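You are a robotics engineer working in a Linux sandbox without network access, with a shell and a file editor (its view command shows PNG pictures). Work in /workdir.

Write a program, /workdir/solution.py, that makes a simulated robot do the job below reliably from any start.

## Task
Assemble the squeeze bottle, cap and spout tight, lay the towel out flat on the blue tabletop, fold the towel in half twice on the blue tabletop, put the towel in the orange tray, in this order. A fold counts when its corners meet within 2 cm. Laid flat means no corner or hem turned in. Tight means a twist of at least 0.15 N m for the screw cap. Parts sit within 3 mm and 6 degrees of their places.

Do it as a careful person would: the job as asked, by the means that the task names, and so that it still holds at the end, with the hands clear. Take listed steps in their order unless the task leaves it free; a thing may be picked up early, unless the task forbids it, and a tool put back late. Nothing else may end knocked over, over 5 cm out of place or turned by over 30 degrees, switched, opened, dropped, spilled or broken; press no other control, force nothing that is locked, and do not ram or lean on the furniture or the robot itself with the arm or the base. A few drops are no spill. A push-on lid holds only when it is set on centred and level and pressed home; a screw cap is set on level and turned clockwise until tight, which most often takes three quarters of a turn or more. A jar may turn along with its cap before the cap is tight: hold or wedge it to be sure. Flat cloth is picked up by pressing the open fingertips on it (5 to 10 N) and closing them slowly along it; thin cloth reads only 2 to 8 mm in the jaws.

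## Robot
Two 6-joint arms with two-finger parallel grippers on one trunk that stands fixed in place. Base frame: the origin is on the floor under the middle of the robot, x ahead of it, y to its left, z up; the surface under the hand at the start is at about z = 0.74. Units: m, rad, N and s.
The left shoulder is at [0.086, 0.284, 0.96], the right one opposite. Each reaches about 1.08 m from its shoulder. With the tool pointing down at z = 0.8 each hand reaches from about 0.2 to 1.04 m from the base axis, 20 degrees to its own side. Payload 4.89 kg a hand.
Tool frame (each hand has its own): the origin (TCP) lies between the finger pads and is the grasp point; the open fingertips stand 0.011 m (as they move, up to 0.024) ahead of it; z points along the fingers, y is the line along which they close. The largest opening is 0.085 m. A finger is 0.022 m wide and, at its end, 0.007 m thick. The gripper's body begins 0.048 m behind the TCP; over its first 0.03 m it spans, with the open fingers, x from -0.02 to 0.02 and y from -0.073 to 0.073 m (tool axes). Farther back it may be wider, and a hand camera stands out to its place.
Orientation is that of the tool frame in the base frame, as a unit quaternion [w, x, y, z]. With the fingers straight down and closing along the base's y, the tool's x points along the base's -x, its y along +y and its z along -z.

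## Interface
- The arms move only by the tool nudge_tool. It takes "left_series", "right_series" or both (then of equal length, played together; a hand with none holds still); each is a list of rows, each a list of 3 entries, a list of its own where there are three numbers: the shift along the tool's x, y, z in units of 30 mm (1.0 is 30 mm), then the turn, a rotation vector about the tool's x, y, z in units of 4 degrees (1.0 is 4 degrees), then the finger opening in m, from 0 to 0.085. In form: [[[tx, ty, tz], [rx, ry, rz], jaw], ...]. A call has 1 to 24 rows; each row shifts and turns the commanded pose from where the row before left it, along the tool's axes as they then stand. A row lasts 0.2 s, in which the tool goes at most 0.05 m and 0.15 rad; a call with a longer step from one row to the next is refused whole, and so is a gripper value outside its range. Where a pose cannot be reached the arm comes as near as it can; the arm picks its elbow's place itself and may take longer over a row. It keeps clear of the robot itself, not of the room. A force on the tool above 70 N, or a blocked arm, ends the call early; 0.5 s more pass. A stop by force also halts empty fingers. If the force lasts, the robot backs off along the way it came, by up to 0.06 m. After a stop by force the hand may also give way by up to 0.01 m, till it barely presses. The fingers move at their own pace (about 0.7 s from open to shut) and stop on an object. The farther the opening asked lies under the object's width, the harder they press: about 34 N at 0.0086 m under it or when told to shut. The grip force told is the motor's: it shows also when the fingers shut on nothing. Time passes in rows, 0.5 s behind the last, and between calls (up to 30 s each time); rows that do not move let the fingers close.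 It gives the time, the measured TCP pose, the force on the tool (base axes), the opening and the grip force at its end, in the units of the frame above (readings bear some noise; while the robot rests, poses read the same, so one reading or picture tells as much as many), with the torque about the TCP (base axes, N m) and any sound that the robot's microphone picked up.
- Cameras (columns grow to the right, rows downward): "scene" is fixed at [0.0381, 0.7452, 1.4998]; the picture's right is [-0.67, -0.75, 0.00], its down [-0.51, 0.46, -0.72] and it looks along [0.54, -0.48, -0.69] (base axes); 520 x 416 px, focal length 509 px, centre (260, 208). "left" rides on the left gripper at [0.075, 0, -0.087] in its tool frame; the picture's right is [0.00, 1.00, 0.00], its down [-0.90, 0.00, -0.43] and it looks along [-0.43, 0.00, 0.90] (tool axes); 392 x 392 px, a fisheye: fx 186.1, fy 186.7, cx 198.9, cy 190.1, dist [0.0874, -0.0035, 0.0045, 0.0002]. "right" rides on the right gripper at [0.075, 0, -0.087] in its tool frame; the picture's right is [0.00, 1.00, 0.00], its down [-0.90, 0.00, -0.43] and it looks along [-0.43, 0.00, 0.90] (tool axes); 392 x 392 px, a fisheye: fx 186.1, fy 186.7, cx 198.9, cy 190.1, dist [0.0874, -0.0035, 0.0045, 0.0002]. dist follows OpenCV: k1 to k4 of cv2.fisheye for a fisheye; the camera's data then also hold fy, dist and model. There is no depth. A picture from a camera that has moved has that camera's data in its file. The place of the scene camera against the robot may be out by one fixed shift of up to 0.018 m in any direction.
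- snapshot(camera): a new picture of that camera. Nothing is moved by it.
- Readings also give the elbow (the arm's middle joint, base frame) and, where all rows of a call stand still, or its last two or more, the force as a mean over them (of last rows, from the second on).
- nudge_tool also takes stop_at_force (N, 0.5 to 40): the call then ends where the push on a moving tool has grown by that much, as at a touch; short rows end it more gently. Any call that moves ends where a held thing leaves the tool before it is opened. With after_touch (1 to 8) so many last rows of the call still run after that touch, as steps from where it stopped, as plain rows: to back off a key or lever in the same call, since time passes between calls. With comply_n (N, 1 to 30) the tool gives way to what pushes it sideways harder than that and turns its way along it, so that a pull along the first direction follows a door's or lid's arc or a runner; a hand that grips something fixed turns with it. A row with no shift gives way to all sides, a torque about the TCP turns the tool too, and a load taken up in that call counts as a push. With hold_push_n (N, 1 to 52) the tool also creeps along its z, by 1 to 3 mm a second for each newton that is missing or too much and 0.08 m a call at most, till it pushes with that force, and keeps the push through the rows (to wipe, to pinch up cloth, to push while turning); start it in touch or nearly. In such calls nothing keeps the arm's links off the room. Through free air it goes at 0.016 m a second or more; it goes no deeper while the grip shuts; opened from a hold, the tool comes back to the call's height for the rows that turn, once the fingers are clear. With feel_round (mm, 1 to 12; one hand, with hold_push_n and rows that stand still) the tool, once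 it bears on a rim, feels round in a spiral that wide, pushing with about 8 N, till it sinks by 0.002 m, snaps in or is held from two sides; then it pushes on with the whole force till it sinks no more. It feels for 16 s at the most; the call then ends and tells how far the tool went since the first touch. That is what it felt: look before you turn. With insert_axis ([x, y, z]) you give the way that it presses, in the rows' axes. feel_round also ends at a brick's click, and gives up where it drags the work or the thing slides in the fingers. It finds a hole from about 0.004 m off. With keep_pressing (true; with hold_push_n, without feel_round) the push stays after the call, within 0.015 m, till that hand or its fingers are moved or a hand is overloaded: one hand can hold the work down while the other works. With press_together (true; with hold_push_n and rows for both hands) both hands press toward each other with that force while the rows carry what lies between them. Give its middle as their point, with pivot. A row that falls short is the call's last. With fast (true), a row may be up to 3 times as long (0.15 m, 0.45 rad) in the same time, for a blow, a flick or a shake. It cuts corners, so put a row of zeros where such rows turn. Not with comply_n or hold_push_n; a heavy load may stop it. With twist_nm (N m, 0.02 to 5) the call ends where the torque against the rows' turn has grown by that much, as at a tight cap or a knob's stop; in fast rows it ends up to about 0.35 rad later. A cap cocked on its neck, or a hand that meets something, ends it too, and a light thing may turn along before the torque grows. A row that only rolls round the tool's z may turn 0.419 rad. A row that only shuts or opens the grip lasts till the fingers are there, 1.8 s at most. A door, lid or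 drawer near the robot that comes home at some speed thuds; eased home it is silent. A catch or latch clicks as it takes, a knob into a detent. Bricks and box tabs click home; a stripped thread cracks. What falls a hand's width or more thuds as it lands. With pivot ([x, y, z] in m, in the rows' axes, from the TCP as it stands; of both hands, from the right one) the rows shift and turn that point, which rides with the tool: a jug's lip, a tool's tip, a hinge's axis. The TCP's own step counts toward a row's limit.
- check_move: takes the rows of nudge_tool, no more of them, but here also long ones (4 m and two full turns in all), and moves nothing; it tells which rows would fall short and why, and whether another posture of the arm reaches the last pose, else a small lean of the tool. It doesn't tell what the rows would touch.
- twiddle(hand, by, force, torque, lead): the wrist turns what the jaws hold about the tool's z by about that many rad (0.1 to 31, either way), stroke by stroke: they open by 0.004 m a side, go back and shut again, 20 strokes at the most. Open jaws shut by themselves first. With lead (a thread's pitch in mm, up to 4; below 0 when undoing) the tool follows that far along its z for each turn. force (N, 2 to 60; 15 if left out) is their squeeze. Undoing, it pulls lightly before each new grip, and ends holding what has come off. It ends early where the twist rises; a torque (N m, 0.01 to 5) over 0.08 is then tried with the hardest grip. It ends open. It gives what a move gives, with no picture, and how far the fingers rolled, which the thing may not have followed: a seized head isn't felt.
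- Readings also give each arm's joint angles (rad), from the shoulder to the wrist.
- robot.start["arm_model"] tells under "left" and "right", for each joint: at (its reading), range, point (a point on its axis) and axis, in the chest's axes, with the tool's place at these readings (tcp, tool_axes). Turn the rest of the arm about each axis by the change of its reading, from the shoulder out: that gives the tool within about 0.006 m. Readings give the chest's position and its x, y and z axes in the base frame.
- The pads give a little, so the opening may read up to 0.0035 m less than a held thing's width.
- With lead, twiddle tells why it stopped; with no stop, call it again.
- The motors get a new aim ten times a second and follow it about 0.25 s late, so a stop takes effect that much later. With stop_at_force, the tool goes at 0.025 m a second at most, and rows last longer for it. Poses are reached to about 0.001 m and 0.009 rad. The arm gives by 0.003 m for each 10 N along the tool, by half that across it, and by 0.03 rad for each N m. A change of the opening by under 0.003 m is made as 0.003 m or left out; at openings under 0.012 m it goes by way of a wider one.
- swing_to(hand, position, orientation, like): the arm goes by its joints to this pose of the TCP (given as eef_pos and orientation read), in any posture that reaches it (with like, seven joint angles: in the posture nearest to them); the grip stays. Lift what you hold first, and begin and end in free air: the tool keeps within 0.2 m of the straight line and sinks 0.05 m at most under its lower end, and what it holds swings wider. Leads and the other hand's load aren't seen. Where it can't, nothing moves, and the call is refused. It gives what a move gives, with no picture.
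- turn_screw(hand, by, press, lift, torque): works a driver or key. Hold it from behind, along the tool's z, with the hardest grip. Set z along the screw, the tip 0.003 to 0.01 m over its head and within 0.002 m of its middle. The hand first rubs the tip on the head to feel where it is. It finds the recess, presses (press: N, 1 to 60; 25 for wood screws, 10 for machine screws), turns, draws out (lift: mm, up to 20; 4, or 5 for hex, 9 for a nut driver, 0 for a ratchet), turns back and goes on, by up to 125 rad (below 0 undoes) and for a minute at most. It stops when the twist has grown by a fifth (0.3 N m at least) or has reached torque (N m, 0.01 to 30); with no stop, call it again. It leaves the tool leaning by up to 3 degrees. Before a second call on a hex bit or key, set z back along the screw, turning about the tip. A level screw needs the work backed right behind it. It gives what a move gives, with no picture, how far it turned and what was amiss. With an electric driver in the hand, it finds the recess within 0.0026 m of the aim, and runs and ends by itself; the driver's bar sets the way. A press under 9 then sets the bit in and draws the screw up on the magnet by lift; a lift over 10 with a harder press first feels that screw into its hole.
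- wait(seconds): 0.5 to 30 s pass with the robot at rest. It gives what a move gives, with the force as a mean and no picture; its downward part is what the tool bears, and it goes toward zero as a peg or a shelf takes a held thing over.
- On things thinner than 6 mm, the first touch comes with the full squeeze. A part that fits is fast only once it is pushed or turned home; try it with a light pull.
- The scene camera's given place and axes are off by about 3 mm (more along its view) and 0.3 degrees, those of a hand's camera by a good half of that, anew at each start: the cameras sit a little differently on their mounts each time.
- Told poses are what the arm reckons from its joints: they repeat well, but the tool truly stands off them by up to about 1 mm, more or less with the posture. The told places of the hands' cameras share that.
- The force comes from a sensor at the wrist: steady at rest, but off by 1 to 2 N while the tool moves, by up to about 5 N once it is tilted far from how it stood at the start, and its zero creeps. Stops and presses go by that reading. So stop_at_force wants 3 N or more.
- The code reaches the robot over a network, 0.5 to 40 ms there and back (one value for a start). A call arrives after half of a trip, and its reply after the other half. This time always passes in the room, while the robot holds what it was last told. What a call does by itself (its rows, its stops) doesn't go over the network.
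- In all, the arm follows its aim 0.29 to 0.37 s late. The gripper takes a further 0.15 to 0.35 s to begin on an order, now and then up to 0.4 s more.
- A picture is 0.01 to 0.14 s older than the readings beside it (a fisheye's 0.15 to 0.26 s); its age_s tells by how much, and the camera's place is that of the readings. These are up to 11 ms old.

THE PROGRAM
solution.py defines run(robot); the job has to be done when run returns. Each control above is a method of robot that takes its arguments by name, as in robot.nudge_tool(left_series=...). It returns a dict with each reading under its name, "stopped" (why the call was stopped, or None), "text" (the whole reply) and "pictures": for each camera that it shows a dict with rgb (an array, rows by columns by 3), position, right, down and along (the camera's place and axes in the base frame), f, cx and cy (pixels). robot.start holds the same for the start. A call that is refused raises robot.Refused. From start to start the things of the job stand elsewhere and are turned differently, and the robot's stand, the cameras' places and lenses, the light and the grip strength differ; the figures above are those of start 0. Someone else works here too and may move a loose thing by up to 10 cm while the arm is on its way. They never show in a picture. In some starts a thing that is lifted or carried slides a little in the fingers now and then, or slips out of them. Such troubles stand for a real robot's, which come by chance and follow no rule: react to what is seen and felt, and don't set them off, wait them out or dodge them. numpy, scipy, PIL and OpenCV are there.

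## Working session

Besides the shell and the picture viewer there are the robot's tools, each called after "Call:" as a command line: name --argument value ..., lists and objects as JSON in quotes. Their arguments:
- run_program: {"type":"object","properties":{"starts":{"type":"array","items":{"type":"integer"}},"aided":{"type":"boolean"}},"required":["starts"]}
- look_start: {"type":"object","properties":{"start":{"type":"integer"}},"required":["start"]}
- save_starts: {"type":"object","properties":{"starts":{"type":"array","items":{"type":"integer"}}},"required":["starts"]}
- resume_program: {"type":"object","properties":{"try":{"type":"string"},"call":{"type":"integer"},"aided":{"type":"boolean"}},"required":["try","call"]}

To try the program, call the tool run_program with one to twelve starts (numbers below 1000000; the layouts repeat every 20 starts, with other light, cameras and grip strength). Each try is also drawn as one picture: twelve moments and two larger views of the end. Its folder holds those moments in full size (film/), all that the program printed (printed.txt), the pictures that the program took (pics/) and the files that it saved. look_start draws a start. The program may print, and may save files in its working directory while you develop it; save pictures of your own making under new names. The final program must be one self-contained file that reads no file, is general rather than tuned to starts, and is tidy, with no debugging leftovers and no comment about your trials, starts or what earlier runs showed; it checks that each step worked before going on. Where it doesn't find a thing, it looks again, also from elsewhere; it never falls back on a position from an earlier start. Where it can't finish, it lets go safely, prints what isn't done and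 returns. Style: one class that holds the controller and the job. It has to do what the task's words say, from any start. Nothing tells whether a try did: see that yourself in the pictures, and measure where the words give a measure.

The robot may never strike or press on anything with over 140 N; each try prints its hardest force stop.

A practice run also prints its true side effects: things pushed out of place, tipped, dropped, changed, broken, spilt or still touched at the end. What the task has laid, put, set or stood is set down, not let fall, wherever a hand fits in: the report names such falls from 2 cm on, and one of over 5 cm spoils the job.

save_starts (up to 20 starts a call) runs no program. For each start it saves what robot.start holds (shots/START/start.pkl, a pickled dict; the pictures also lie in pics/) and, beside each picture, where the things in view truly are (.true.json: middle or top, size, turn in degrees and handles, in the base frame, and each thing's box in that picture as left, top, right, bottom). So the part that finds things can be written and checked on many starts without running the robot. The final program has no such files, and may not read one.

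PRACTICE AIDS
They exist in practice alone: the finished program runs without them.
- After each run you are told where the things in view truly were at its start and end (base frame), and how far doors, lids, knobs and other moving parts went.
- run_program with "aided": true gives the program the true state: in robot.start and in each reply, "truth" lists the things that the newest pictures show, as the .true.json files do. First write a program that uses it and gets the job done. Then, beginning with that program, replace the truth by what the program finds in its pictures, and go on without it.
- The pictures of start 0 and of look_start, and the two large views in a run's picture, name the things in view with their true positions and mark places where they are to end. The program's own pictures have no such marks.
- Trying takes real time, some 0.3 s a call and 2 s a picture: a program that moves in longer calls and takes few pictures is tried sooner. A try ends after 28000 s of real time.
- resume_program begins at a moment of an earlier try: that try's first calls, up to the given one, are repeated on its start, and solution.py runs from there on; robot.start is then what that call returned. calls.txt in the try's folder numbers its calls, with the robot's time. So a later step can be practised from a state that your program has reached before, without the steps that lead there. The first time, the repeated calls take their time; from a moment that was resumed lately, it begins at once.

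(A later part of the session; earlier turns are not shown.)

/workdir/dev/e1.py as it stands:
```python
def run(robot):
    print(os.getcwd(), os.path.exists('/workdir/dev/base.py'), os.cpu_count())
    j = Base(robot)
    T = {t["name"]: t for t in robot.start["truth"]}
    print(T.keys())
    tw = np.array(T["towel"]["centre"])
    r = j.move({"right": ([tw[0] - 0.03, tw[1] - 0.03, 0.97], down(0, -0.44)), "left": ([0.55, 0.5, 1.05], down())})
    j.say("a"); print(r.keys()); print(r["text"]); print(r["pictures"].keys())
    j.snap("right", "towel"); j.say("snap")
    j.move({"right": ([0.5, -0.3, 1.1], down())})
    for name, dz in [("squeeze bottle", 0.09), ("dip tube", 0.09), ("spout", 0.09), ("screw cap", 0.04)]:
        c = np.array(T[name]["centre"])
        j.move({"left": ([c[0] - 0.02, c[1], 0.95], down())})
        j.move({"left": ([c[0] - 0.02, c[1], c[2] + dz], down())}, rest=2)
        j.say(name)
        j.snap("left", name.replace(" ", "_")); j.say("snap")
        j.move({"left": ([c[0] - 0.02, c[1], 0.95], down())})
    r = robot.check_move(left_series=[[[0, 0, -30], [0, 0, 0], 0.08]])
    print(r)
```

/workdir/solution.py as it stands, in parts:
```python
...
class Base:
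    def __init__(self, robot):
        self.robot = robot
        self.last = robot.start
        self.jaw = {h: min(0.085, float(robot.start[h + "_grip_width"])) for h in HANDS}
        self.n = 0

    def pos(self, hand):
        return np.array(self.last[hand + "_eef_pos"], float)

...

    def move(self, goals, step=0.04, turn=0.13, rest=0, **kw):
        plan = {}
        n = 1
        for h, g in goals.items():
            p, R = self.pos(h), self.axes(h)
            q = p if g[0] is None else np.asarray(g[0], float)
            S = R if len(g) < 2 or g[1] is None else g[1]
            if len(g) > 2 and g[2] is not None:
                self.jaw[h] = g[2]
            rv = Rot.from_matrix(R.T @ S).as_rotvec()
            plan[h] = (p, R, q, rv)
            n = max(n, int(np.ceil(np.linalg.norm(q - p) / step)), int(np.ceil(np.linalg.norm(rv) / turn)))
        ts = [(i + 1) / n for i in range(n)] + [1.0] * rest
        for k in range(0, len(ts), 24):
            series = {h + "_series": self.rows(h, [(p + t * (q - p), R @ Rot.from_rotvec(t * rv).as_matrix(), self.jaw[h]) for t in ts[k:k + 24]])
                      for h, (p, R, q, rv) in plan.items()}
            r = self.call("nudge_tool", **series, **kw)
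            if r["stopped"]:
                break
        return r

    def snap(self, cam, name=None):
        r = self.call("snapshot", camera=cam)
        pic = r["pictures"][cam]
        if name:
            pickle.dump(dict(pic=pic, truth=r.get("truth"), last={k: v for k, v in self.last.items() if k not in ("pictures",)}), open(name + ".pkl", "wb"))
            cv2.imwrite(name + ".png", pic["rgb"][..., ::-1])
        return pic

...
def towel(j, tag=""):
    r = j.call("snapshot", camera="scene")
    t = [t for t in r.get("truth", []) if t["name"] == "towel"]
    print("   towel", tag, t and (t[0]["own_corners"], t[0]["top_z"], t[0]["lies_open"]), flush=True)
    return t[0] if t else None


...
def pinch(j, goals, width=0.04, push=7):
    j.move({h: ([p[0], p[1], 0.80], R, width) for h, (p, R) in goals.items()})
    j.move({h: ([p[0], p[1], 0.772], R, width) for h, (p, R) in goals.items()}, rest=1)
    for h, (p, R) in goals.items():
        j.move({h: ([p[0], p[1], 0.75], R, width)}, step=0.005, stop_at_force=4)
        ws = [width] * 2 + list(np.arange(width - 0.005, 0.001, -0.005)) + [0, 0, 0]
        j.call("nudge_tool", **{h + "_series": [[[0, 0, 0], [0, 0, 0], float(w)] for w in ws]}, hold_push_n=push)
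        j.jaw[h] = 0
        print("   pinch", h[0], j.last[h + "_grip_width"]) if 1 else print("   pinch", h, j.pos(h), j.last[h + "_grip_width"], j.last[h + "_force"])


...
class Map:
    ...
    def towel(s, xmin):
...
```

```bash
cd /workdir && mkdir -p src && cat > src/a_head.py <<'EOF'
"""Assemble the squeeze bottle, lay the towel out, fold it twice and put it in the tray."""
from types import SimpleNamespace

import cv2
import numpy as np
from scipy.optimize import least_squares
from scipy.spatial.transform import Rotation

HANDS = ("left", "right")
SIDE = {"left": 1.0, "right": -1.0}
UP = np.array([0.0, 0.0, 1.0])
TABLE = 0.74
OPEN = 0.085
TIPS = 0.024
TOWEL_LONG, TOWEL_SHORT = 0.445, 0.30


class Failed(Exception):
    """A step that did not work and has no further remedy."""


def unit(v):
    v = np.asarray(v, float)
    return v / np.linalg.norm(v)


def norm(v):
    return float(np.linalg.norm(v))


def at(xy, z):
    return np.array([xy[0], xy[1], z], float)


def across(v):
    """The plane vector turned a quarter to the left."""
    return np.array([-v[1], v[0]], float)


def heading(v):
    return float(np.arctan2(v[1], v[0]))


def wrap(angle):
    return (angle + np.pi) % (2 * np.pi) - np.pi


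def turned(axis, angle):
    return Rotation.from_rotvec(unit(axis) * angle).as_matrix()


def down(yaw=0.0):
    """Tool axes with the fingers down and the camera looking along yaw."""
    return turned(UP, yaw) @ np.diag([-1.0, 1.0, -1.0])


def leaned(axes, toward, angle):
    """The axes with the fingertips swung by angle toward a direction of the plane."""
    return turned([toward[1], -toward[0], 0.0], angle) @ axes


def project(pic, points):
    """Pixels (column, row) of base-frame points in a hand camera's picture."""
    d = np.asarray(points, float) - pic["position"]
    x, y, z = d @ pic["right"], d @ pic["down"], d @ pic["along"]
    r = np.hypot(x, y) + 1e-12
    t = np.arctan2(r, z)
    s = t * (1 + np.polyval([*pic["dist"][::-1], 0.0], t * t)) / r
    return np.stack([pic["cx"] - 0.5 + pic["f"] * x * s, pic["cy"] - 0.5 + pic["fy"] * y * s], -1)


def unhidden(pic, uv):
    """Which pixels show the room, not the open gripper or the lens's rim."""
    u, v = (uv[..., 0] - pic["cx"]) / pic["f"], (uv[..., 1] - pic["cy"]) / pic["fy"]
    rows, columns = pic["rgb"].shape[:2]
    inside = (uv[..., 0] > 1) & (uv[..., 0] < columns - 2) & (uv[..., 1] > 1) & (uv[..., 1] < rows - 2)
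    return inside & (np.hypot(u, v) < 1.15) & ((v < 0.12) | ((np.abs(u) < 0.3) & (v < 0.56)))


def colours(rgb):
    """Log red over blue, log green over blue and log brightness."""
    log = np.log(rgb.astype(np.float32) + 6)
    return np.stack([log[..., 0] - log[..., 2], log[..., 1] - log[..., 2], log.mean(-1)], -1)


def table_colour(pic):
    """The colour of the tabletop, which is the bluest large thing in any view."""
    c = colours(cv2.GaussianBlur(pic["rgb"], (0, 0), 1.5))[::2, ::2].reshape(-1, 3)
    c = c[c[:, 2] > 4.3]
    return np.median(c[c[:, 0] < np.percentile(c[:, 0], 8) + 0.12], axis=0)


def plan_view(pic, centre, half, cell, z=TABLE):
    """The picture laid on a level plane, with its colours relative to the tabletop's."""
    steps = half - (np.arange(round(2 * half / cell)) + 0.5) * cell
    xy = np.stack(np.meshgrid(centre[0] + steps, centre[1] + steps, indexing="ij"), -1)
    uv = project(pic, np.dstack([xy, np.full(xy.shape[:2], z)])).astype(np.float32)
    rgb = cv2.remap(cv2.GaussianBlur(pic["rgb"], (0, 0), 0.6), uv[..., 0], uv[..., 1], cv2.INTER_LINEAR)
    warm, green, light = np.moveaxis(colours(rgb) - table_colour(pic), -1, 0)
    seen = unhidden(pic, uv)
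    return SimpleNamespace(
        xy=xy, cell=cell, rgb=rgb, seen=seen, warm=warm, green=green, light=light,
        blue=seen & (warm < 0.2) & (green < 0.3) & (light > -0.9),
        red=seen & (warm - green > 0.6) & (green < 0.48),
        orange=seen & (warm > 0.9) & (green > 0.52))


def disc(size):
    size = max(1, round(size)) | 1
    return cv2.getStructuringElement(cv2.MORPH_ELLIPSE, (size, size))


def opened(mask, size):
    return cv2.morphologyEx(mask.astype(np.uint8), cv2.MORPH_OPEN, disc(size)) > 0


def grown(mask, size):
    return cv2.dilate(mask.astype(np.uint8), disc(size)) > 0


def filled(mask):
    outlines, _ = cv2.findContours(mask.astype(np.uint8), cv2.RETR_EXTERNAL, cv2.CHAIN_APPROX_NONE)
    return cv2.drawContours(np.zeros(mask.shape, np.uint8), outlines, -1, 1, -1) > 0


def blob(mask, weight):
    """The connected part of mask that holds the most of weight; empty if none holds any."""
    count, labels = cv2.connectedComponents(mask.astype(np.uint8))
    score = np.bincount(labels[mask & weight], minlength=count)
    return (labels == score.argmax()) & mask


def outline(view, mask):
    """The points round a connected mask, in order."""
    lines, _ = cv2.findContours(mask.astype(np.uint8), cv2.RETR_EXTERNAL, cv2.CHAIN_APPROX_NONE)
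    line = max(lines, key=len)[:, 0]
    return view.xy[line[:, 1], line[:, 0]]


def farthest(points, direction, depth=0.001):
    """The middle of the points that lie farthest along a direction."""
    reach = points @ unit(direction)
    best = points[reach.argmax()]
    return points[(reach >= reach.max() - depth) & (np.linalg.norm(points - best, axis=1) < 0.02)].mean(0)


def fit_line(points):
    middle = points.mean(0)
    return middle, np.linalg.svd(points - middle, full_matrices=False)[2][0]


def fit_box(points):
    """Middle, long axis, length and width of the smallest rectangle round the points."""
    (x, y), (a, b), angle = cv2.minAreaRect((points * 1000).astype(np.float32))
    axis = np.array([np.cos(np.radians(angle)), np.sin(np.radians(angle))])
    return np.array([x, y]) / 1000, axis if a >= b else across(axis), max(a, b) / 1000, min(a, b) / 1000


EOF
cat > src/b_motion.py <<'EOF'
class Job:
    """The controller of both arms and the steps of the job."""

    def __init__(self, robot):
        self.robot = robot
        self.now = robot.start
        self.jaw = {h: OPEN if self.width(h) > 0.08 else 0.0 for h in HANDS}
        self.edge = None

    # ---- readings and motion ----

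    def call(self, name, **arguments):
        reply = getattr(self.robot, name)(**arguments)
        if "left_eef_pos" in reply:
            self.now = reply
        return reply

    def pos(self, hand):
        return np.array(self.now[hand + "_eef_pos"], float)

    def axes(self, hand):
        return Rotation.from_quat(np.roll(self.now[hand + "_orientation"], -1)).as_matrix()

    def width(self, hand):
        return self.now[hand + "_grip_width"]

    def force(self, hand):
        return np.array(self.now[hand + "_force"], float)

    def picture(self, hand):
        return self.call("snapshot", camera=hand)["pictures"][hand]

    def rows(self, hand, poses):
        """The rows that lead from the hand's present pose through (position, axes, jaw) poses."""
        p, r = self.pos(hand), self.axes(hand)
        rows = []
        for q, s, jaw in poses:
            turn = Rotation.from_matrix(r.T @ s).as_rotvec() / np.radians(4)
            rows.append([(r.T @ (q - p) / 0.03).tolist(), turn.tolist(), float(jaw)])
            p, r = q, s
        return rows

    def sampled(self, stations, step, turn):
        """Stations ({hand: (position, axes, jaw)}, the rest optional) cut into rows' worth of poses."""
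        last = {h: (self.pos(h), self.axes(h), self.jaw[h]) for h in HANDS if any(h in s for s in stations)}
        poses = []
        for station in stations:
            goal = {}
            for h, old in last.items():
                new = (*station.get(h, ()), None, None, None)
                goal[h] = tuple(o if n is None else np.asarray(n, float) for o, n in zip(old, new))
            spin = {h: Rotation.from_matrix(last[h][1].T @ goal[h][1]).as_rotvec() for h in last}
            count = int(np.ceil(max(max(norm(goal[h][0] - last[h][0]) / step, norm(spin[h]) / turn, 1) for h in last) - 1e-6))
            for t in np.arange(1, count + 1) / count:
                poses.append({h: (p + t * (goal[h][0] - p), r @ Rotation.from_rotvec(t * spin[h]).as_matrix(), goal[h][2])
                              for h, (p, r, _) in last.items()})
            last = goal
        return poses

    def move(self, *stations, step=0.04, turn=0.13, rest=0, **options):
        """Go through the stations in straight lines. True if the last one was reached with no stop."""
        poses = self.sampled(stations, step, turn)
        poses += poses[-1:] * rest
        for first in range(0, len(poses), 24):
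            part = poses[first:first + 24]
            reply = self.call("nudge_tool", **{h + "_series": self.rows(h, [p[h] for p in part]) for h in part[0]}, **options)
            for h, (_, _, jaw) in part[-1].items():
                self.jaw[h] = float(jaw)
            if reply["stopped"]:
                return False
            for h, (p, r, _) in part[-1].items():
                if norm(self.pos(h) - p) > 0.008 or Rotation.from_matrix(self.axes(h).T @ r).magnitude() > 0.018 + 0.0:
                    if norm(self.pos(h) - p) > 0.008 or Rotation.from_matrix(self.axes(h).T @ r).magnitude() > 0.15 - turn:
                        return False
        return True

    def go(self, hand, position=None, axes=None, jaw=None, **options):
        return self.move({hand: (position, axes, jaw)}, **options)

    def shift(self, hand, by, **options):
        return self.go(hand, self.pos(hand) + by, **options)

    def stand(self, hand, jaws, **options):
        """Rows that only set the fingers."""
        self.jaw[hand] = float(jaws[-1])
        return self.call("nudge_tool", **{hand + "_series": [[[0, 0, 0], [0, 0, 0], float(w)] for w in jaws]}, **options)

    def can_reach(self, hand, *poses):
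        """Whether the arm gets through the (position, axes) poses in straight lines."""
        rows = self.rows(hand, [(np.asarray(p, float), r, self.jaw[hand]) for p, r in poses])
        return "fall short" not in self.call("check_move", **{hand + "_series": rows})["text"]

    def rise(self, height, hands=HANDS):
        low = {h: (at(self.pos(h), height),) for h in hands if self.pos(h)[2] < height - 0.005}
        if low:
            self.move(low)

    def parked(self, hand):
        return np.array([0.40, SIDE[hand] * 0.52, 1.04]), down(), OPEN

EOF
python3 - <<'EOF'
import re
s=open('/workdir/src/b_motion.py').read()
old=s[s.index("            for h, (p, r, _) in part[-1].items():\n                if norm"):s.index("        return True\n\n    def go")]
s=s.replace(old,"""            if any(norm(self.pos(h) - p) > 0.009 or Rotation.from_matrix(self.axes(h).T @ r).magnitude() > 0.03
                   for h, (p, r, _) in part[-1].items()):
                return False
""").replace("turn=0.13","turn=0.115")
open('/workdir/src/b_motion.py','w').write(s)
EOF
cat > src/d_towel.py <<'EOF'
    # ---- seeing the towel ----

    def cloth_mask(self, view):
        on_table = view.xy[..., 0] > self.edge + 0.003
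        pale = view.seen & on_table & (view.warm > 0.19) & ~grown(view.orange, 0.004 / view.cell)
        pale &= view.green < 0.5
        return filled(blob(opened(pale, 0.004 / view.cell), opened(view.red, 0.005 / view.cell)))

    def see_towel(self, centre, height=1.02):
        """Look down on the towel: its outline, its box and the four points farthest toward the box's corners."""
        hand = "right" if centre[1] < 0.2 else "left"
        other = "left" if hand == "right" else "right"
        self.rise(0.93)
        self.move({hand: (at(centre, height) + [0.075, 0, 0], down(), OPEN), other: self.parked(other)}, rest=1)
        view = plan_view(self.picture(hand), centre, 0.42, 0.001)
        mask = self.cloth_mask(view)
        if mask.sum() < 5000:
            return None
        rim = outline(view, mask)
        middle, axis, length, depth = fit_box(rim)
        if abs(axis[1]) < abs(axis[0]):
            axis, length, depth = across(axis), depth, length
        left = axis * np.sign(axis[1])
        far = -across(left)
        corners = {(i, j): farthest(rim, i * far + j * left) for i in (-1, 1) for j in (-1, 1)}
        return SimpleNamespace(view=view, mask=mask, rim=rim, middle=middle, left=left, far=far, length=length, depth=depth,
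                               corners=corners, share=mask.sum() * view.cell ** 2 / (TOWEL_LONG * TOWEL_SHORT))

    # ---- handling cloth ----

    def pinch(self, hand, spot, axes, opening=0.04, push=7):
        """Press the open fingers on the cloth and shut them along it. True if they hold some."""
        self.move({hand: (at(spot, max(self.pos(hand)[2], TABLE + 0.07)), axes, opening)}, {hand: (at(spot, TABLE + 0.036),)}, rest=1)
        self.go(hand, at(spot, TABLE + 0.012), step=0.004, stop_at_force=4)
        self.stand(hand, [opening, *np.arange(opening, 0.001, -0.005), 0, 0, 0], hold_push_n=push)
        return self.width(hand) > 0.001

    def let_go(self, outward, opening=0.045):
        """Open the fingers away from the cloth's body, {hand: direction}, and lift them off."""
        start = {h: self.pos(h) for h in outward}
        stations = [{h: (start[h] + at(d, 0) * w / 2, None, w) for h, d in outward.items()} for w in (0.014, 0.024, 0.034, opening)]
        self.move(*stations, rest=3)
        self.move({h: (self.pos(h) + 0.08 * UP,) for h in outward})

    def hem_axes(self, hand, outward):
        """Axes that shut across a hem with that outward normal, the camera on the arm's own side."""
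        look = across(outward)
        return down(heading(look * -np.sign(look[1]) * SIDE[hand]))

    def pair(self, x, y, half, z, lean=0.0):
        """A station with the hands side by side, shutting along x."""
        return {h: (np.array([x, y + SIDE[h] * half, z]), leaned(self.hem_axes(h, (1.0, 0.0)), (1, 0), lean)) for h in HANDS}

    def hang_and_lay(self, end, lane):
        """Lift the hem that both hands hold, pull it taut and lay the towel down with that hem at the far (1) or near (-1) end."""
        near = self.edge + 0.04
        stop = near + 0.015 if end < 0 else near + TOWEL_SHORT - 0.015
        begin = near + TOWEL_SHORT + 0.06 if end < 0 else near - 0.07
        high = TABLE + TIPS + TOWEL_SHORT + 0.02
        half = norm(self.pos("left") - self.pos("right")) / 2
        middle = self.edge + 0.18
        self.move(self.pair(middle, lane, half - 0.01, high), step=0.03, rest=1)
        self.move(self.pair(middle, lane, TOWEL_LONG / 2 + 0.01, high), step=0.003, stop_at_force=3)
        if min(self.width(h) for h in HANDS) < 0.001:
            return False
        half = norm(self.pos("left") - self.pos("right")) / 2 - 0.002
        lean = 0.35 if end < 0 else 0.0
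        self.move(self.pair(begin, lane, half, high, lean), step=0.025, rest=2)
        self.move(self.pair(begin, lane, half, high - 0.035, lean),
                  self.pair(begin + end * 0.09, lane, half, high - 0.085, lean),
                  self.pair(stop - end * 0.025, lane, half, TABLE + TIPS + 0.02),
                  self.pair(stop, lane, half, TABLE + TIPS + 0.004), step=0.02)
        self.let_go({h: (end, 0) for h in HANDS})
        return True

    def corner_grip(self, hand, corner, outward, inward, bite=0.031, opening=0.04):
        """Look closely at a corner and pinch its hem there; outward is the hem's normal, inward runs along it."""
        axes = self.hem_axes(hand, outward)
        self.go(hand, at(corner + 0.04 * inward, TABLE + 0.1), axes, OPEN, rest=1)
        view = plan_view(self.picture(hand), corner, 0.09, 0.0005)
        mask = self.cloth_mask(view)
        if mask.sum() < 2000:
            return False
        points = view.xy[mask]
        tip = farthest(points, outward - inward)
        along, out = (points - tip) @ inward, (points - tip) @ outward
        side = np.percentile(along[out > -bite], 0.5)
        under = (np.abs(along - side - 0.011) < 0.008) & (out > -0.05)
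        hem = np.percentile(out[under], 99)
        spot = tip + (side + 0.009) * inward + (hem + opening / 2 - bite) * outward
        self.trace(view, [tip, spot])
        return self.pinch(hand, spot, axes, opening)

    def trace(self, *a):
        pass

    def spread_pass(self, towel, end, lane):
        if towel.share < 0.45:
            band = towel.view.xy[opened(towel.view.red & towel.mask, 11) & ~grown(~towel.view.red, 7)]
            spots = {"left": farthest(band, (-0.6, 1), 0.01), "right": farthest(band, (-1, -0.8), 0.01)}
            for h in HANDS:
                axes = self.hem_axes(h, (1.0, 0.0))
                self.go(h, at(spots[h], 0.93), axes)
                if not self.pinch(h, spots[h] - [0.012, 0], axes, 0.045):
                    return False
                self.shift(h, [0, 0.03 * (h == "left"), 0.02])
        else:
            along = unit(towel.corners[end, 1] - towel.corners[end, -1])
            outward = -end * across(along)
            self.move({h: (at(towel.corners[end, SIDE[h]], 0.9), self.hem_axes(h, outward)) for h in HANDS})
            for h in HANDS:
                if not self.corner_grip(h, towel.corners[end, SIDE[h]], outward, -SIDE[h] * along):
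                    return False
        return self.hang_and_lay(end, lane)
EOF
cat > dev/over.py <<'EOF'


import pickle, time, traceback
LOG = open("log.txt", "w")


def log(*a):
    print(*[np.round(x, 4).tolist() if isinstance(x, (np.ndarray, float)) else x for x in a], file=LOG, flush=True)


class Dev(Job):
    n = 0
    truth = {}
    calls = 0

    def call(self, name, **a):
        r = super().call(name, **a)
        self.calls += 1
        for t in r.get("truth") or []:
            self.truth[t["name"]] = t
        if name not in ("snapshot", "check_move"):
            extra = [l for l in r["text"].split("\n") if not l.startswith(("left_", "right_", "time", "chest", "left joints", "right joints", "truth"))]
            print(self.calls, name, "t=%.1f" % r["time"], {k: v for k, v in a.items() if "series" not in k},
                  *["| %s %s F%s T%s w%.4f" % (h[0], r[h + "_eef_pos"], r[h + "_force"], r[h + "_wrist_torque"], r[h + "_grip_width"]) for h in HANDS if h + "_series" in a or a.get("hand") == h or name == "wait"],
                  extra, file=open("trace.txt", "a"))
        return r

    def picture(self, hand):
        pic = super().picture(hand)
        pickle.dump(dict(pic=pic, truth=dict(self.truth), hand=hand, pos=self.pos(hand), axes=self.axes(hand), edge=self.edge), open("p%03d.pkl" % self.calls, "wb"))
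        return pic

    def move(self, *s, **k):
        ok = super().move(*s, **k)
        if not ok and "stop_at_force" not in k and "twist_nm" not in k:
            log("  MOVE SHORT at call", self.calls, self.now["stopped"], {h: (np.round(v[0], 3).tolist() if v[0] is not None else None, self.pos(h).tolist()) for h, v in s[-1].items()})
        return ok

    def draw(self, view, name, pts=(), rim=None, text="", crop=None, corners=True):
        o = view.rgb[..., ::-1].copy()
        px = lambda p: (int((view.xy[0, 0, 1] - p[1]) / view.cell), int((view.xy[0, 0, 0] - p[0]) / view.cell))
        if rim is not None:
            for p in rim[::4]: o[px(p)[1], px(p)[0]] = (0, 255, 255)
        for p in pts: cv2.drawMarker(o, px(p), (255, 0, 0), cv2.MARKER_CROSS, 12, 1)
        if "towel" in self.truth and corners:
            for p in self.truth["towel"]["own_corners"]: cv2.circle(o, px(p), 4, (0, 200, 0), 1)
        if crop: o = o[crop[0]:-crop[0], crop[1]:-crop[1]].copy()
        cv2.putText(o, text, (130, 14), 0, 0.45, (0, 255, 255))
        cv2.imwrite(name + ".png", o)

    def trace(self, view, pts):
        self.draw(view, "c%03d" % self.calls, pts)

    def see_towel(self, *a, **k):
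        t = super().see_towel(*a, **k)
        if t:
            tr = self.truth.get("towel", {})
            c = t.corners
            sides = np.array([norm(c[-1, 1] - c[-1, -1]), norm(c[1, 1] - c[1, -1]), norm(c[1, 1] - c[-1, 1]), norm(c[1, -1] - c[-1, -1])])
            log("see", self.calls, "t", self.now["time"], "share", round(t.share, 3), "sides", sides.round(3), "true", tr.get("lies_open"), tr.get("top_z"), tr.get("own_corners"))
            self.draw(t.view, "m%03d" % self.calls, c.values(), None, "%.2f true %s %s" % (t.share, tr.get("lies_open"), tr.get("top_z")), (215, 130))
        return t

    def pinch(self, hand, *a, **k):
        ok = super().pinch(hand, *a, **k)
        log("  pinch", self.calls, hand, self.pos(hand), self.width(hand))
        return ok
EOF
cat > dev/x1.py <<'EOF'


def run(robot):
    j = Dev(robot)
    T = {t["name"]: t for t in robot.start["truth"]}
    tx, ty, _ = T["blue tabletop"]["top"]
    j.edge = tx - 0.35
    lane = ty
    try:
        t = j.see_towel(T["towel"]["centre"])
        end = -1
        for n in range(4):
            ok = j.spread_pass(t, end, lane)
            log("pass", end, ok)
            if ok: end = -end
            else:
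                j.move({h: (at(j.pos(h), 0.8),) for h in HANDS if j.width(h) > 0.001}) if max(j.width(h) for h in HANDS) > 0.001 else None
                j.move({h: (None, None, 0.05) for h in HANDS}, rest=3)
            t = j.see_towel((j.edge + 0.19, lane))
    except Exception:
        log(traceback.format_exc()); print("EXC")
EOF
cat > dev/mk.sh <<'EOF'
#!/bin/bash
# mk.sh x1 -> solution.py = src/*.py + dev/over.py + dev/x1.py
cd /workdir; cat src/[a-e]_*.py dev/over.py dev/$1.py > solution.py; python3 -m py_compile solution.py; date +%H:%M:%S
EOF
chmod +x dev/mk.sh; dev/mk.sh x1
```

```text
05:02:38
```

Call:
run_program --starts '[0,1,2,8,11,12]' --aided true

```text
start 0: the program ran to its end; ended at 195 s after 86 calls; force stops 0; side effects: none; picture: runs/011_start0/film.png
truly, at the start (base frame, m): squeeze bottle middle [0.739, 0.541, 0.804], turned -37.0 degrees; dip tube middle [0.734, 0.434, 0.806], turned -59.0 degrees; screw cap middle [0.469, 0.439, 0.752], turned -122.0 degrees; spout middle [0.759, 0.385, 0.806], turned -59.0 degrees; towel middle [0.65, 0.091, 0.76], its own corners [[0.599, 0.023, 0.741], [0.655, -0.021, 0.743], [0.639, 0.209, 0.741], [0.576, 0.231, 0.741]], 28% lying open; blue tabletop top [0.72, 0.05, 0.74], turned 90.0 degrees; tray top [0.61, -0.315, 0.744], turned -90.0 degrees; dip tube holder middle [0.747, 0.413, 0.765], turned -59.0 degrees
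truly, at the end (base frame, m): squeeze bottle middle [0.739, 0.541, 0.804], turned -37.0 degrees; dip tube middle [0.734, 0.434, 0.806], turned -59.0 degrees; screw cap middle [0.469, 0.439, 0.752], turned -122.0 degrees; spout middle [0.759, 0.385, 0.806], turned -59.0 degrees; towel middle [0.572, 0.045, 0.742], its own corners [[0.424, -0.178, 0.741], [0.725, -0.165, 0.741], [0.711, 0.268, 0.741], [0.411, 0.259, 0.741]], 95% lying open; blue tabletop top [0.72, 0.05, 0.74], turned 90.0 degrees; tray top [0.61, -0.315, 0.744], turned -90.0 degrees; squeeze bottle leaflet middle [0.947, 0.279, 0.873], turned -86.0 degrees; washed small beaker middle [0.99, -0.05, 0.776], turned -110.0 degrees

start 1: the program ran to its end; ended at 102 s after 46 calls; force stops 0; side effects: none; picture: runs/011_start1/film.png
truly, at the start (base frame, m): squeeze bottle middle [0.709, 0.279, 0.804], turned -47.0 degrees; dip tube middle [0.813, 0.19, 0.806], turned -91.0 degrees; screw cap middle [0.541, 0.322, 0.752], turned -48.0 degrees; spout middle [0.808, 0.135, 0.806], turned -91.0 degrees; towel middle [0.66, -0.019, 0.758], its own corners [[0.591, -0.079, 0.741], [0.664, -0.137, 0.741], [0.642, 0.078, 0.741], [0.619, 0.098, 0.741]], 26% lying open; blue tabletop top [0.77, -0.05, 0.74], turned 90.0 degrees; tray top [0.66, -0.415, 0.744], turned -90.0 degrees; orange tray middle [0.66, -0.415, 0.757], turned -90.0 degrees; dip tube holder middle [0.813, 0.166, 0.765], turned -91.0 degrees
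truly, at the end (base frame, m): squeeze bottle middle [0.709, 0.279, 0.804], turned -47.0 degrees; dip tube middle [0.822, 0.175, 0.806], turned -103.0 degrees; screw cap middle [0.541, 0.322, 0.752], turned -48.0 degrees; spout middle [0.814, 0.121, 0.806], turned -93.0 degrees; towel middle [0.616, -0.04, 0.744], its own corners [[0.475, -0.163, 0.741], [0.728, -0.248, 0.741], [0.811, 0.085, 0.743], [0.545, 0.112, 0.741]], 72% lying open; blue tabletop top [0.77, -0.05, 0.74], turned 90.0 degrees; tray top [0.66, -0.415, 0.744], turned -90.0 degrees; dip tube holder middle [0.82, 0.151, 0.765], turned -94.0 degrees; washed small beaker middle [1.04, -0.15, 0.776], turned -110.0 degrees

start 2: the program ran to its end; ended at 191 s after 74 calls; force stops 0; side effects: none; picture: runs/011_start2/film.png
truly, at the start (base frame, m): squeeze bottle middle [0.644, 0.335, 0.804], turned -56.0 degrees; dip tube middle [0.761, 0.293, 0.806], turned -125.0 degrees; screw cap middle [0.47, 0.34, 0.752], turned -121.0 degrees; spout middle [0.727, 0.251, 0.806], turned -125.0 degrees; towel middle [0.616, 0.037, 0.759], its own corners [[0.534, 0.012, 0.741], [0.553, -0.058, 0.752], [0.684, 0.139, 0.741], [0.577, 0.173, 0.741]], 29% lying open; blue tabletop top [0.72, 0.0, 0.74], turned 90.0 degrees; tray top [0.61, -0.365, 0.744], turned -90.0 degrees; dip tube holder middle [0.747, 0.273, 0.765], turned -125.0 degrees; orange tray middle [0.61, -0.365, 0.757], turned -90.0 degrees
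truly, at the end (base frame, m): squeeze bottle middle [0.644, 0.335, 0.804], turned -56.0 degrees; dip tube middle [0.761, 0.293, 0.806], turned -125.0 degrees; screw cap middle [0.47, 0.34, 0.752], turned -121.0 degrees; spout middle [0.727, 0.251, 0.806], turned -125.0 degrees; towel middle [0.551, 0.001, 0.741], its own corners [[0.401, -0.216, 0.741], [0.706, -0.214, 0.741], [0.707, 0.221, 0.741], [0.406, 0.216, 0.741]], 100% lying open; blue tabletop top [0.72, 0.0, 0.74], turned 90.0 degrees; tray top [0.61, -0.365, 0.744], turned -90.0 degrees; dip tube holder middle [0.747, 0.273, 0.765], turned -125.0 degrees; squeeze bottle leaflet middle [0.941, 0.162, 0.873], turned -89.0 degrees; washed small beaker middle [0.99, -0.1, 0.776], turned -110.0 degrees

start 8: the program ran to its end; ended at 206 s after 86 calls; force stops 0; side effects: none; picture: runs/011_start8/film.png
truly, at the start (base frame, m): squeeze bottle middle [0.769, 0.507, 0.804], turned -169.0 degrees; dip tube middle [0.853, 0.354, 0.806], turned -82.0 degrees; screw cap middle [0.878, 0.471, 0.752], turned 98.0 degrees; spout middle [0.856, 0.299, 0.806], turned -82.0 degrees; towel middle [0.715, 0.13, 0.758], its own corners [[0.654, 0.076, 0.741], [0.708, 0.01, 0.742], [0.744, 0.239, 0.741], [0.645, 0.209, 0.741]], 27% lying open; blue tabletop top [0.77, 0.05, 0.74], turned 90.0 degrees; tray top [0.66, -0.315, 0.744], turned -90.0 degrees; orange tray middle [0.66, -0.315, 0.757], turned -90.0 degrees
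truly, at the end (base frame, m): squeeze bottle middle [0.769, 0.507, 0.804], turned -169.0 degrees; dip tube middle [0.853, 0.354, 0.806], turned -82.0 degrees; screw cap middle [0.878, 0.471, 0.752], turned 98.0 degrees; spout middle [0.856, 0.299, 0.806], turned -82.0 degrees; towel middle [0.619, 0.05, 0.741], its own corners [[0.462, -0.169, 0.741], [0.77, -0.166, 0.741], [0.772, 0.268, 0.741], [0.467, 0.264, 0.741]], 100% lying open; blue tabletop top [0.77, 0.05, 0.74], turned 90.0 degrees; tray top [0.66, -0.315, 0.744], turned -90.0 degrees; squeeze bottle leaflet middle [1.008, 0.218, 0.873], turned -91.0 degrees; dip tube holder middle [0.856, 0.33, 0.765], turned -82.0 degrees; washed small beaker middle [1.04, -0.05, 0.776], turned -110.0 degrees

start 11: the program ran to its end; ended at 150 s after 53 calls; force stops 0; side effects: none; picture: runs/011_start11/film.png
truly, at the start (base frame, m): squeeze bottle middle [0.563, 0.45, 0.804], turned 16.0 degrees; dip tube middle [0.825, 0.409, 0.806], turned -76.0 degrees; screw cap middle [0.699, 0.416, 0.752], turned -53.0 degrees; spout middle [0.835, 0.355, 0.806], turned -76.0 degrees; towel middle [0.66, 0.14, 0.759], its own corners [[0.598, 0.081, 0.741], [0.662, 0.02, 0.753], [0.663, 0.249, 0.741], [0.582, 0.251, 0.741]], 23% lying open; blue tabletop top [0.77, 0.1, 0.74], turned 90.0 degrees; tray top [0.66, -0.265, 0.744], turned -90.0 degrees; dip tube holder middle [0.831, 0.385, 0.765], turned -76.0 degrees
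truly, at the end (base frame, m): squeeze bottle middle [0.563, 0.45, 0.804], turned 16.0 degrees; dip tube middle [0.825, 0.409, 0.806], turned -76.0 degrees; screw cap middle [0.699, 0.416, 0.752], turned -53.0 degrees; spout middle [0.835, 0.355, 0.806], turned -76.0 degrees; towel middle [0.643, 0.17, 0.755], its own corners [[0.598, 0.078, 0.741], [0.665, 0.021, 0.75], [0.639, 0.258, 0.741], [0.541, 0.328, 0.741]], 33% lying open; blue tabletop top [0.77, 0.1, 0.74], turned 90.0 degrees; tray top [0.66, -0.265, 0.744], turned -90.0 degrees; dip tube holder middle [0.831, 0.385, 0.765], turned -76.0 degrees; washed small beaker middle [1.04, 0.0, 0.776], turned -110.0 degrees; squeeze bottle leaflet middle [1.003, 0.352, 0.873], turned -94.0 degrees

start 12: the program ran to its end; ended at 228 s after 86 calls; force stops 0; side effects: none; picture: runs/011_start12/film.png
truly, at the start (base frame, m): squeeze bottle middle [0.69, 0.318, 0.804], turned -126.0 degrees; dip tube middle [0.871, 0.258, 0.806], turned -72.0 degrees; screw cap middle [0.824, 0.367, 0.752], turned -108.0 degrees; spout middle [0.884, 0.205, 0.806], turned -72.0 degrees; towel middle [0.685, 0.089, 0.757], its own corners [[0.644, 0.021, 0.741], [0.694, -0.031, 0.743], [0.704, 0.226, 0.741], [0.571, 0.205, 0.741]], 30% lying open; blue tabletop top [0.82, 0.0, 0.74], turned 90.0 degrees; tray top [0.71, -0.365, 0.744], turned -90.0 degrees; orange tray middle [0.71, -0.365, 0.757], turned -90.0 degrees
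truly, at the end (base frame, m): squeeze bottle middle [0.69, 0.318, 0.804], turned -126.0 degrees; dip tube middle [0.883, 0.258, 0.806], turned -73.0 degrees; screw cap middle [0.824, 0.367, 0.752], turned -108.0 degrees; spout middle [0.895, 0.205, 0.806], turned -73.0 degrees; towel middle [0.617, -0.034, 0.749], its own corners [[0.61, -0.222, 0.743], [0.756, -0.085, 0.741], [0.777, 0.104, 0.741], [0.571, 0.057, 0.747]], 52% lying open; blue tabletop top [0.82, 0.0, 0.74], turned 90.0 degrees; tray top [0.69, -0.37, 0.744], turned -89.0 degrees; dip tube holder middle [0.89, 0.235, 0.765], turned -73.0 degrees; squeeze bottle leaflet middle [1.06, 0.18, 0.873], turned -90.0 degrees; washed small beaker middle [1.09, -0.1, 0.776], turned -110.0 degrees
```

```bash
cd /workdir; ls; ls runs; nproc; free -g
```

```text
__pycache__
dev
pics
runs
shots
solution.py
src
start0
tmp
002_start0
003_start0
004_start0
004_start1
004_start2
004_start3
004_start4
004_start5
004_start6
004_start7
004_start8
004_start9
005_start10
005_start11
005_start12
005_start13
005_start14
005_start15
005_start16
005_start17
005_start18
005_start19
006_start0
007_start0
008_start1
008_start11
008_start13
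008_start16
008_start2
008_start8
009_start13
010_start13
011_start0
011_start1
011_start11
011_start12
011_start2
011_start8
2
               total        used        free      shared  buff/cache   available
Mem:               3           0           3           0           0           3
Swap:              0           0           0
```

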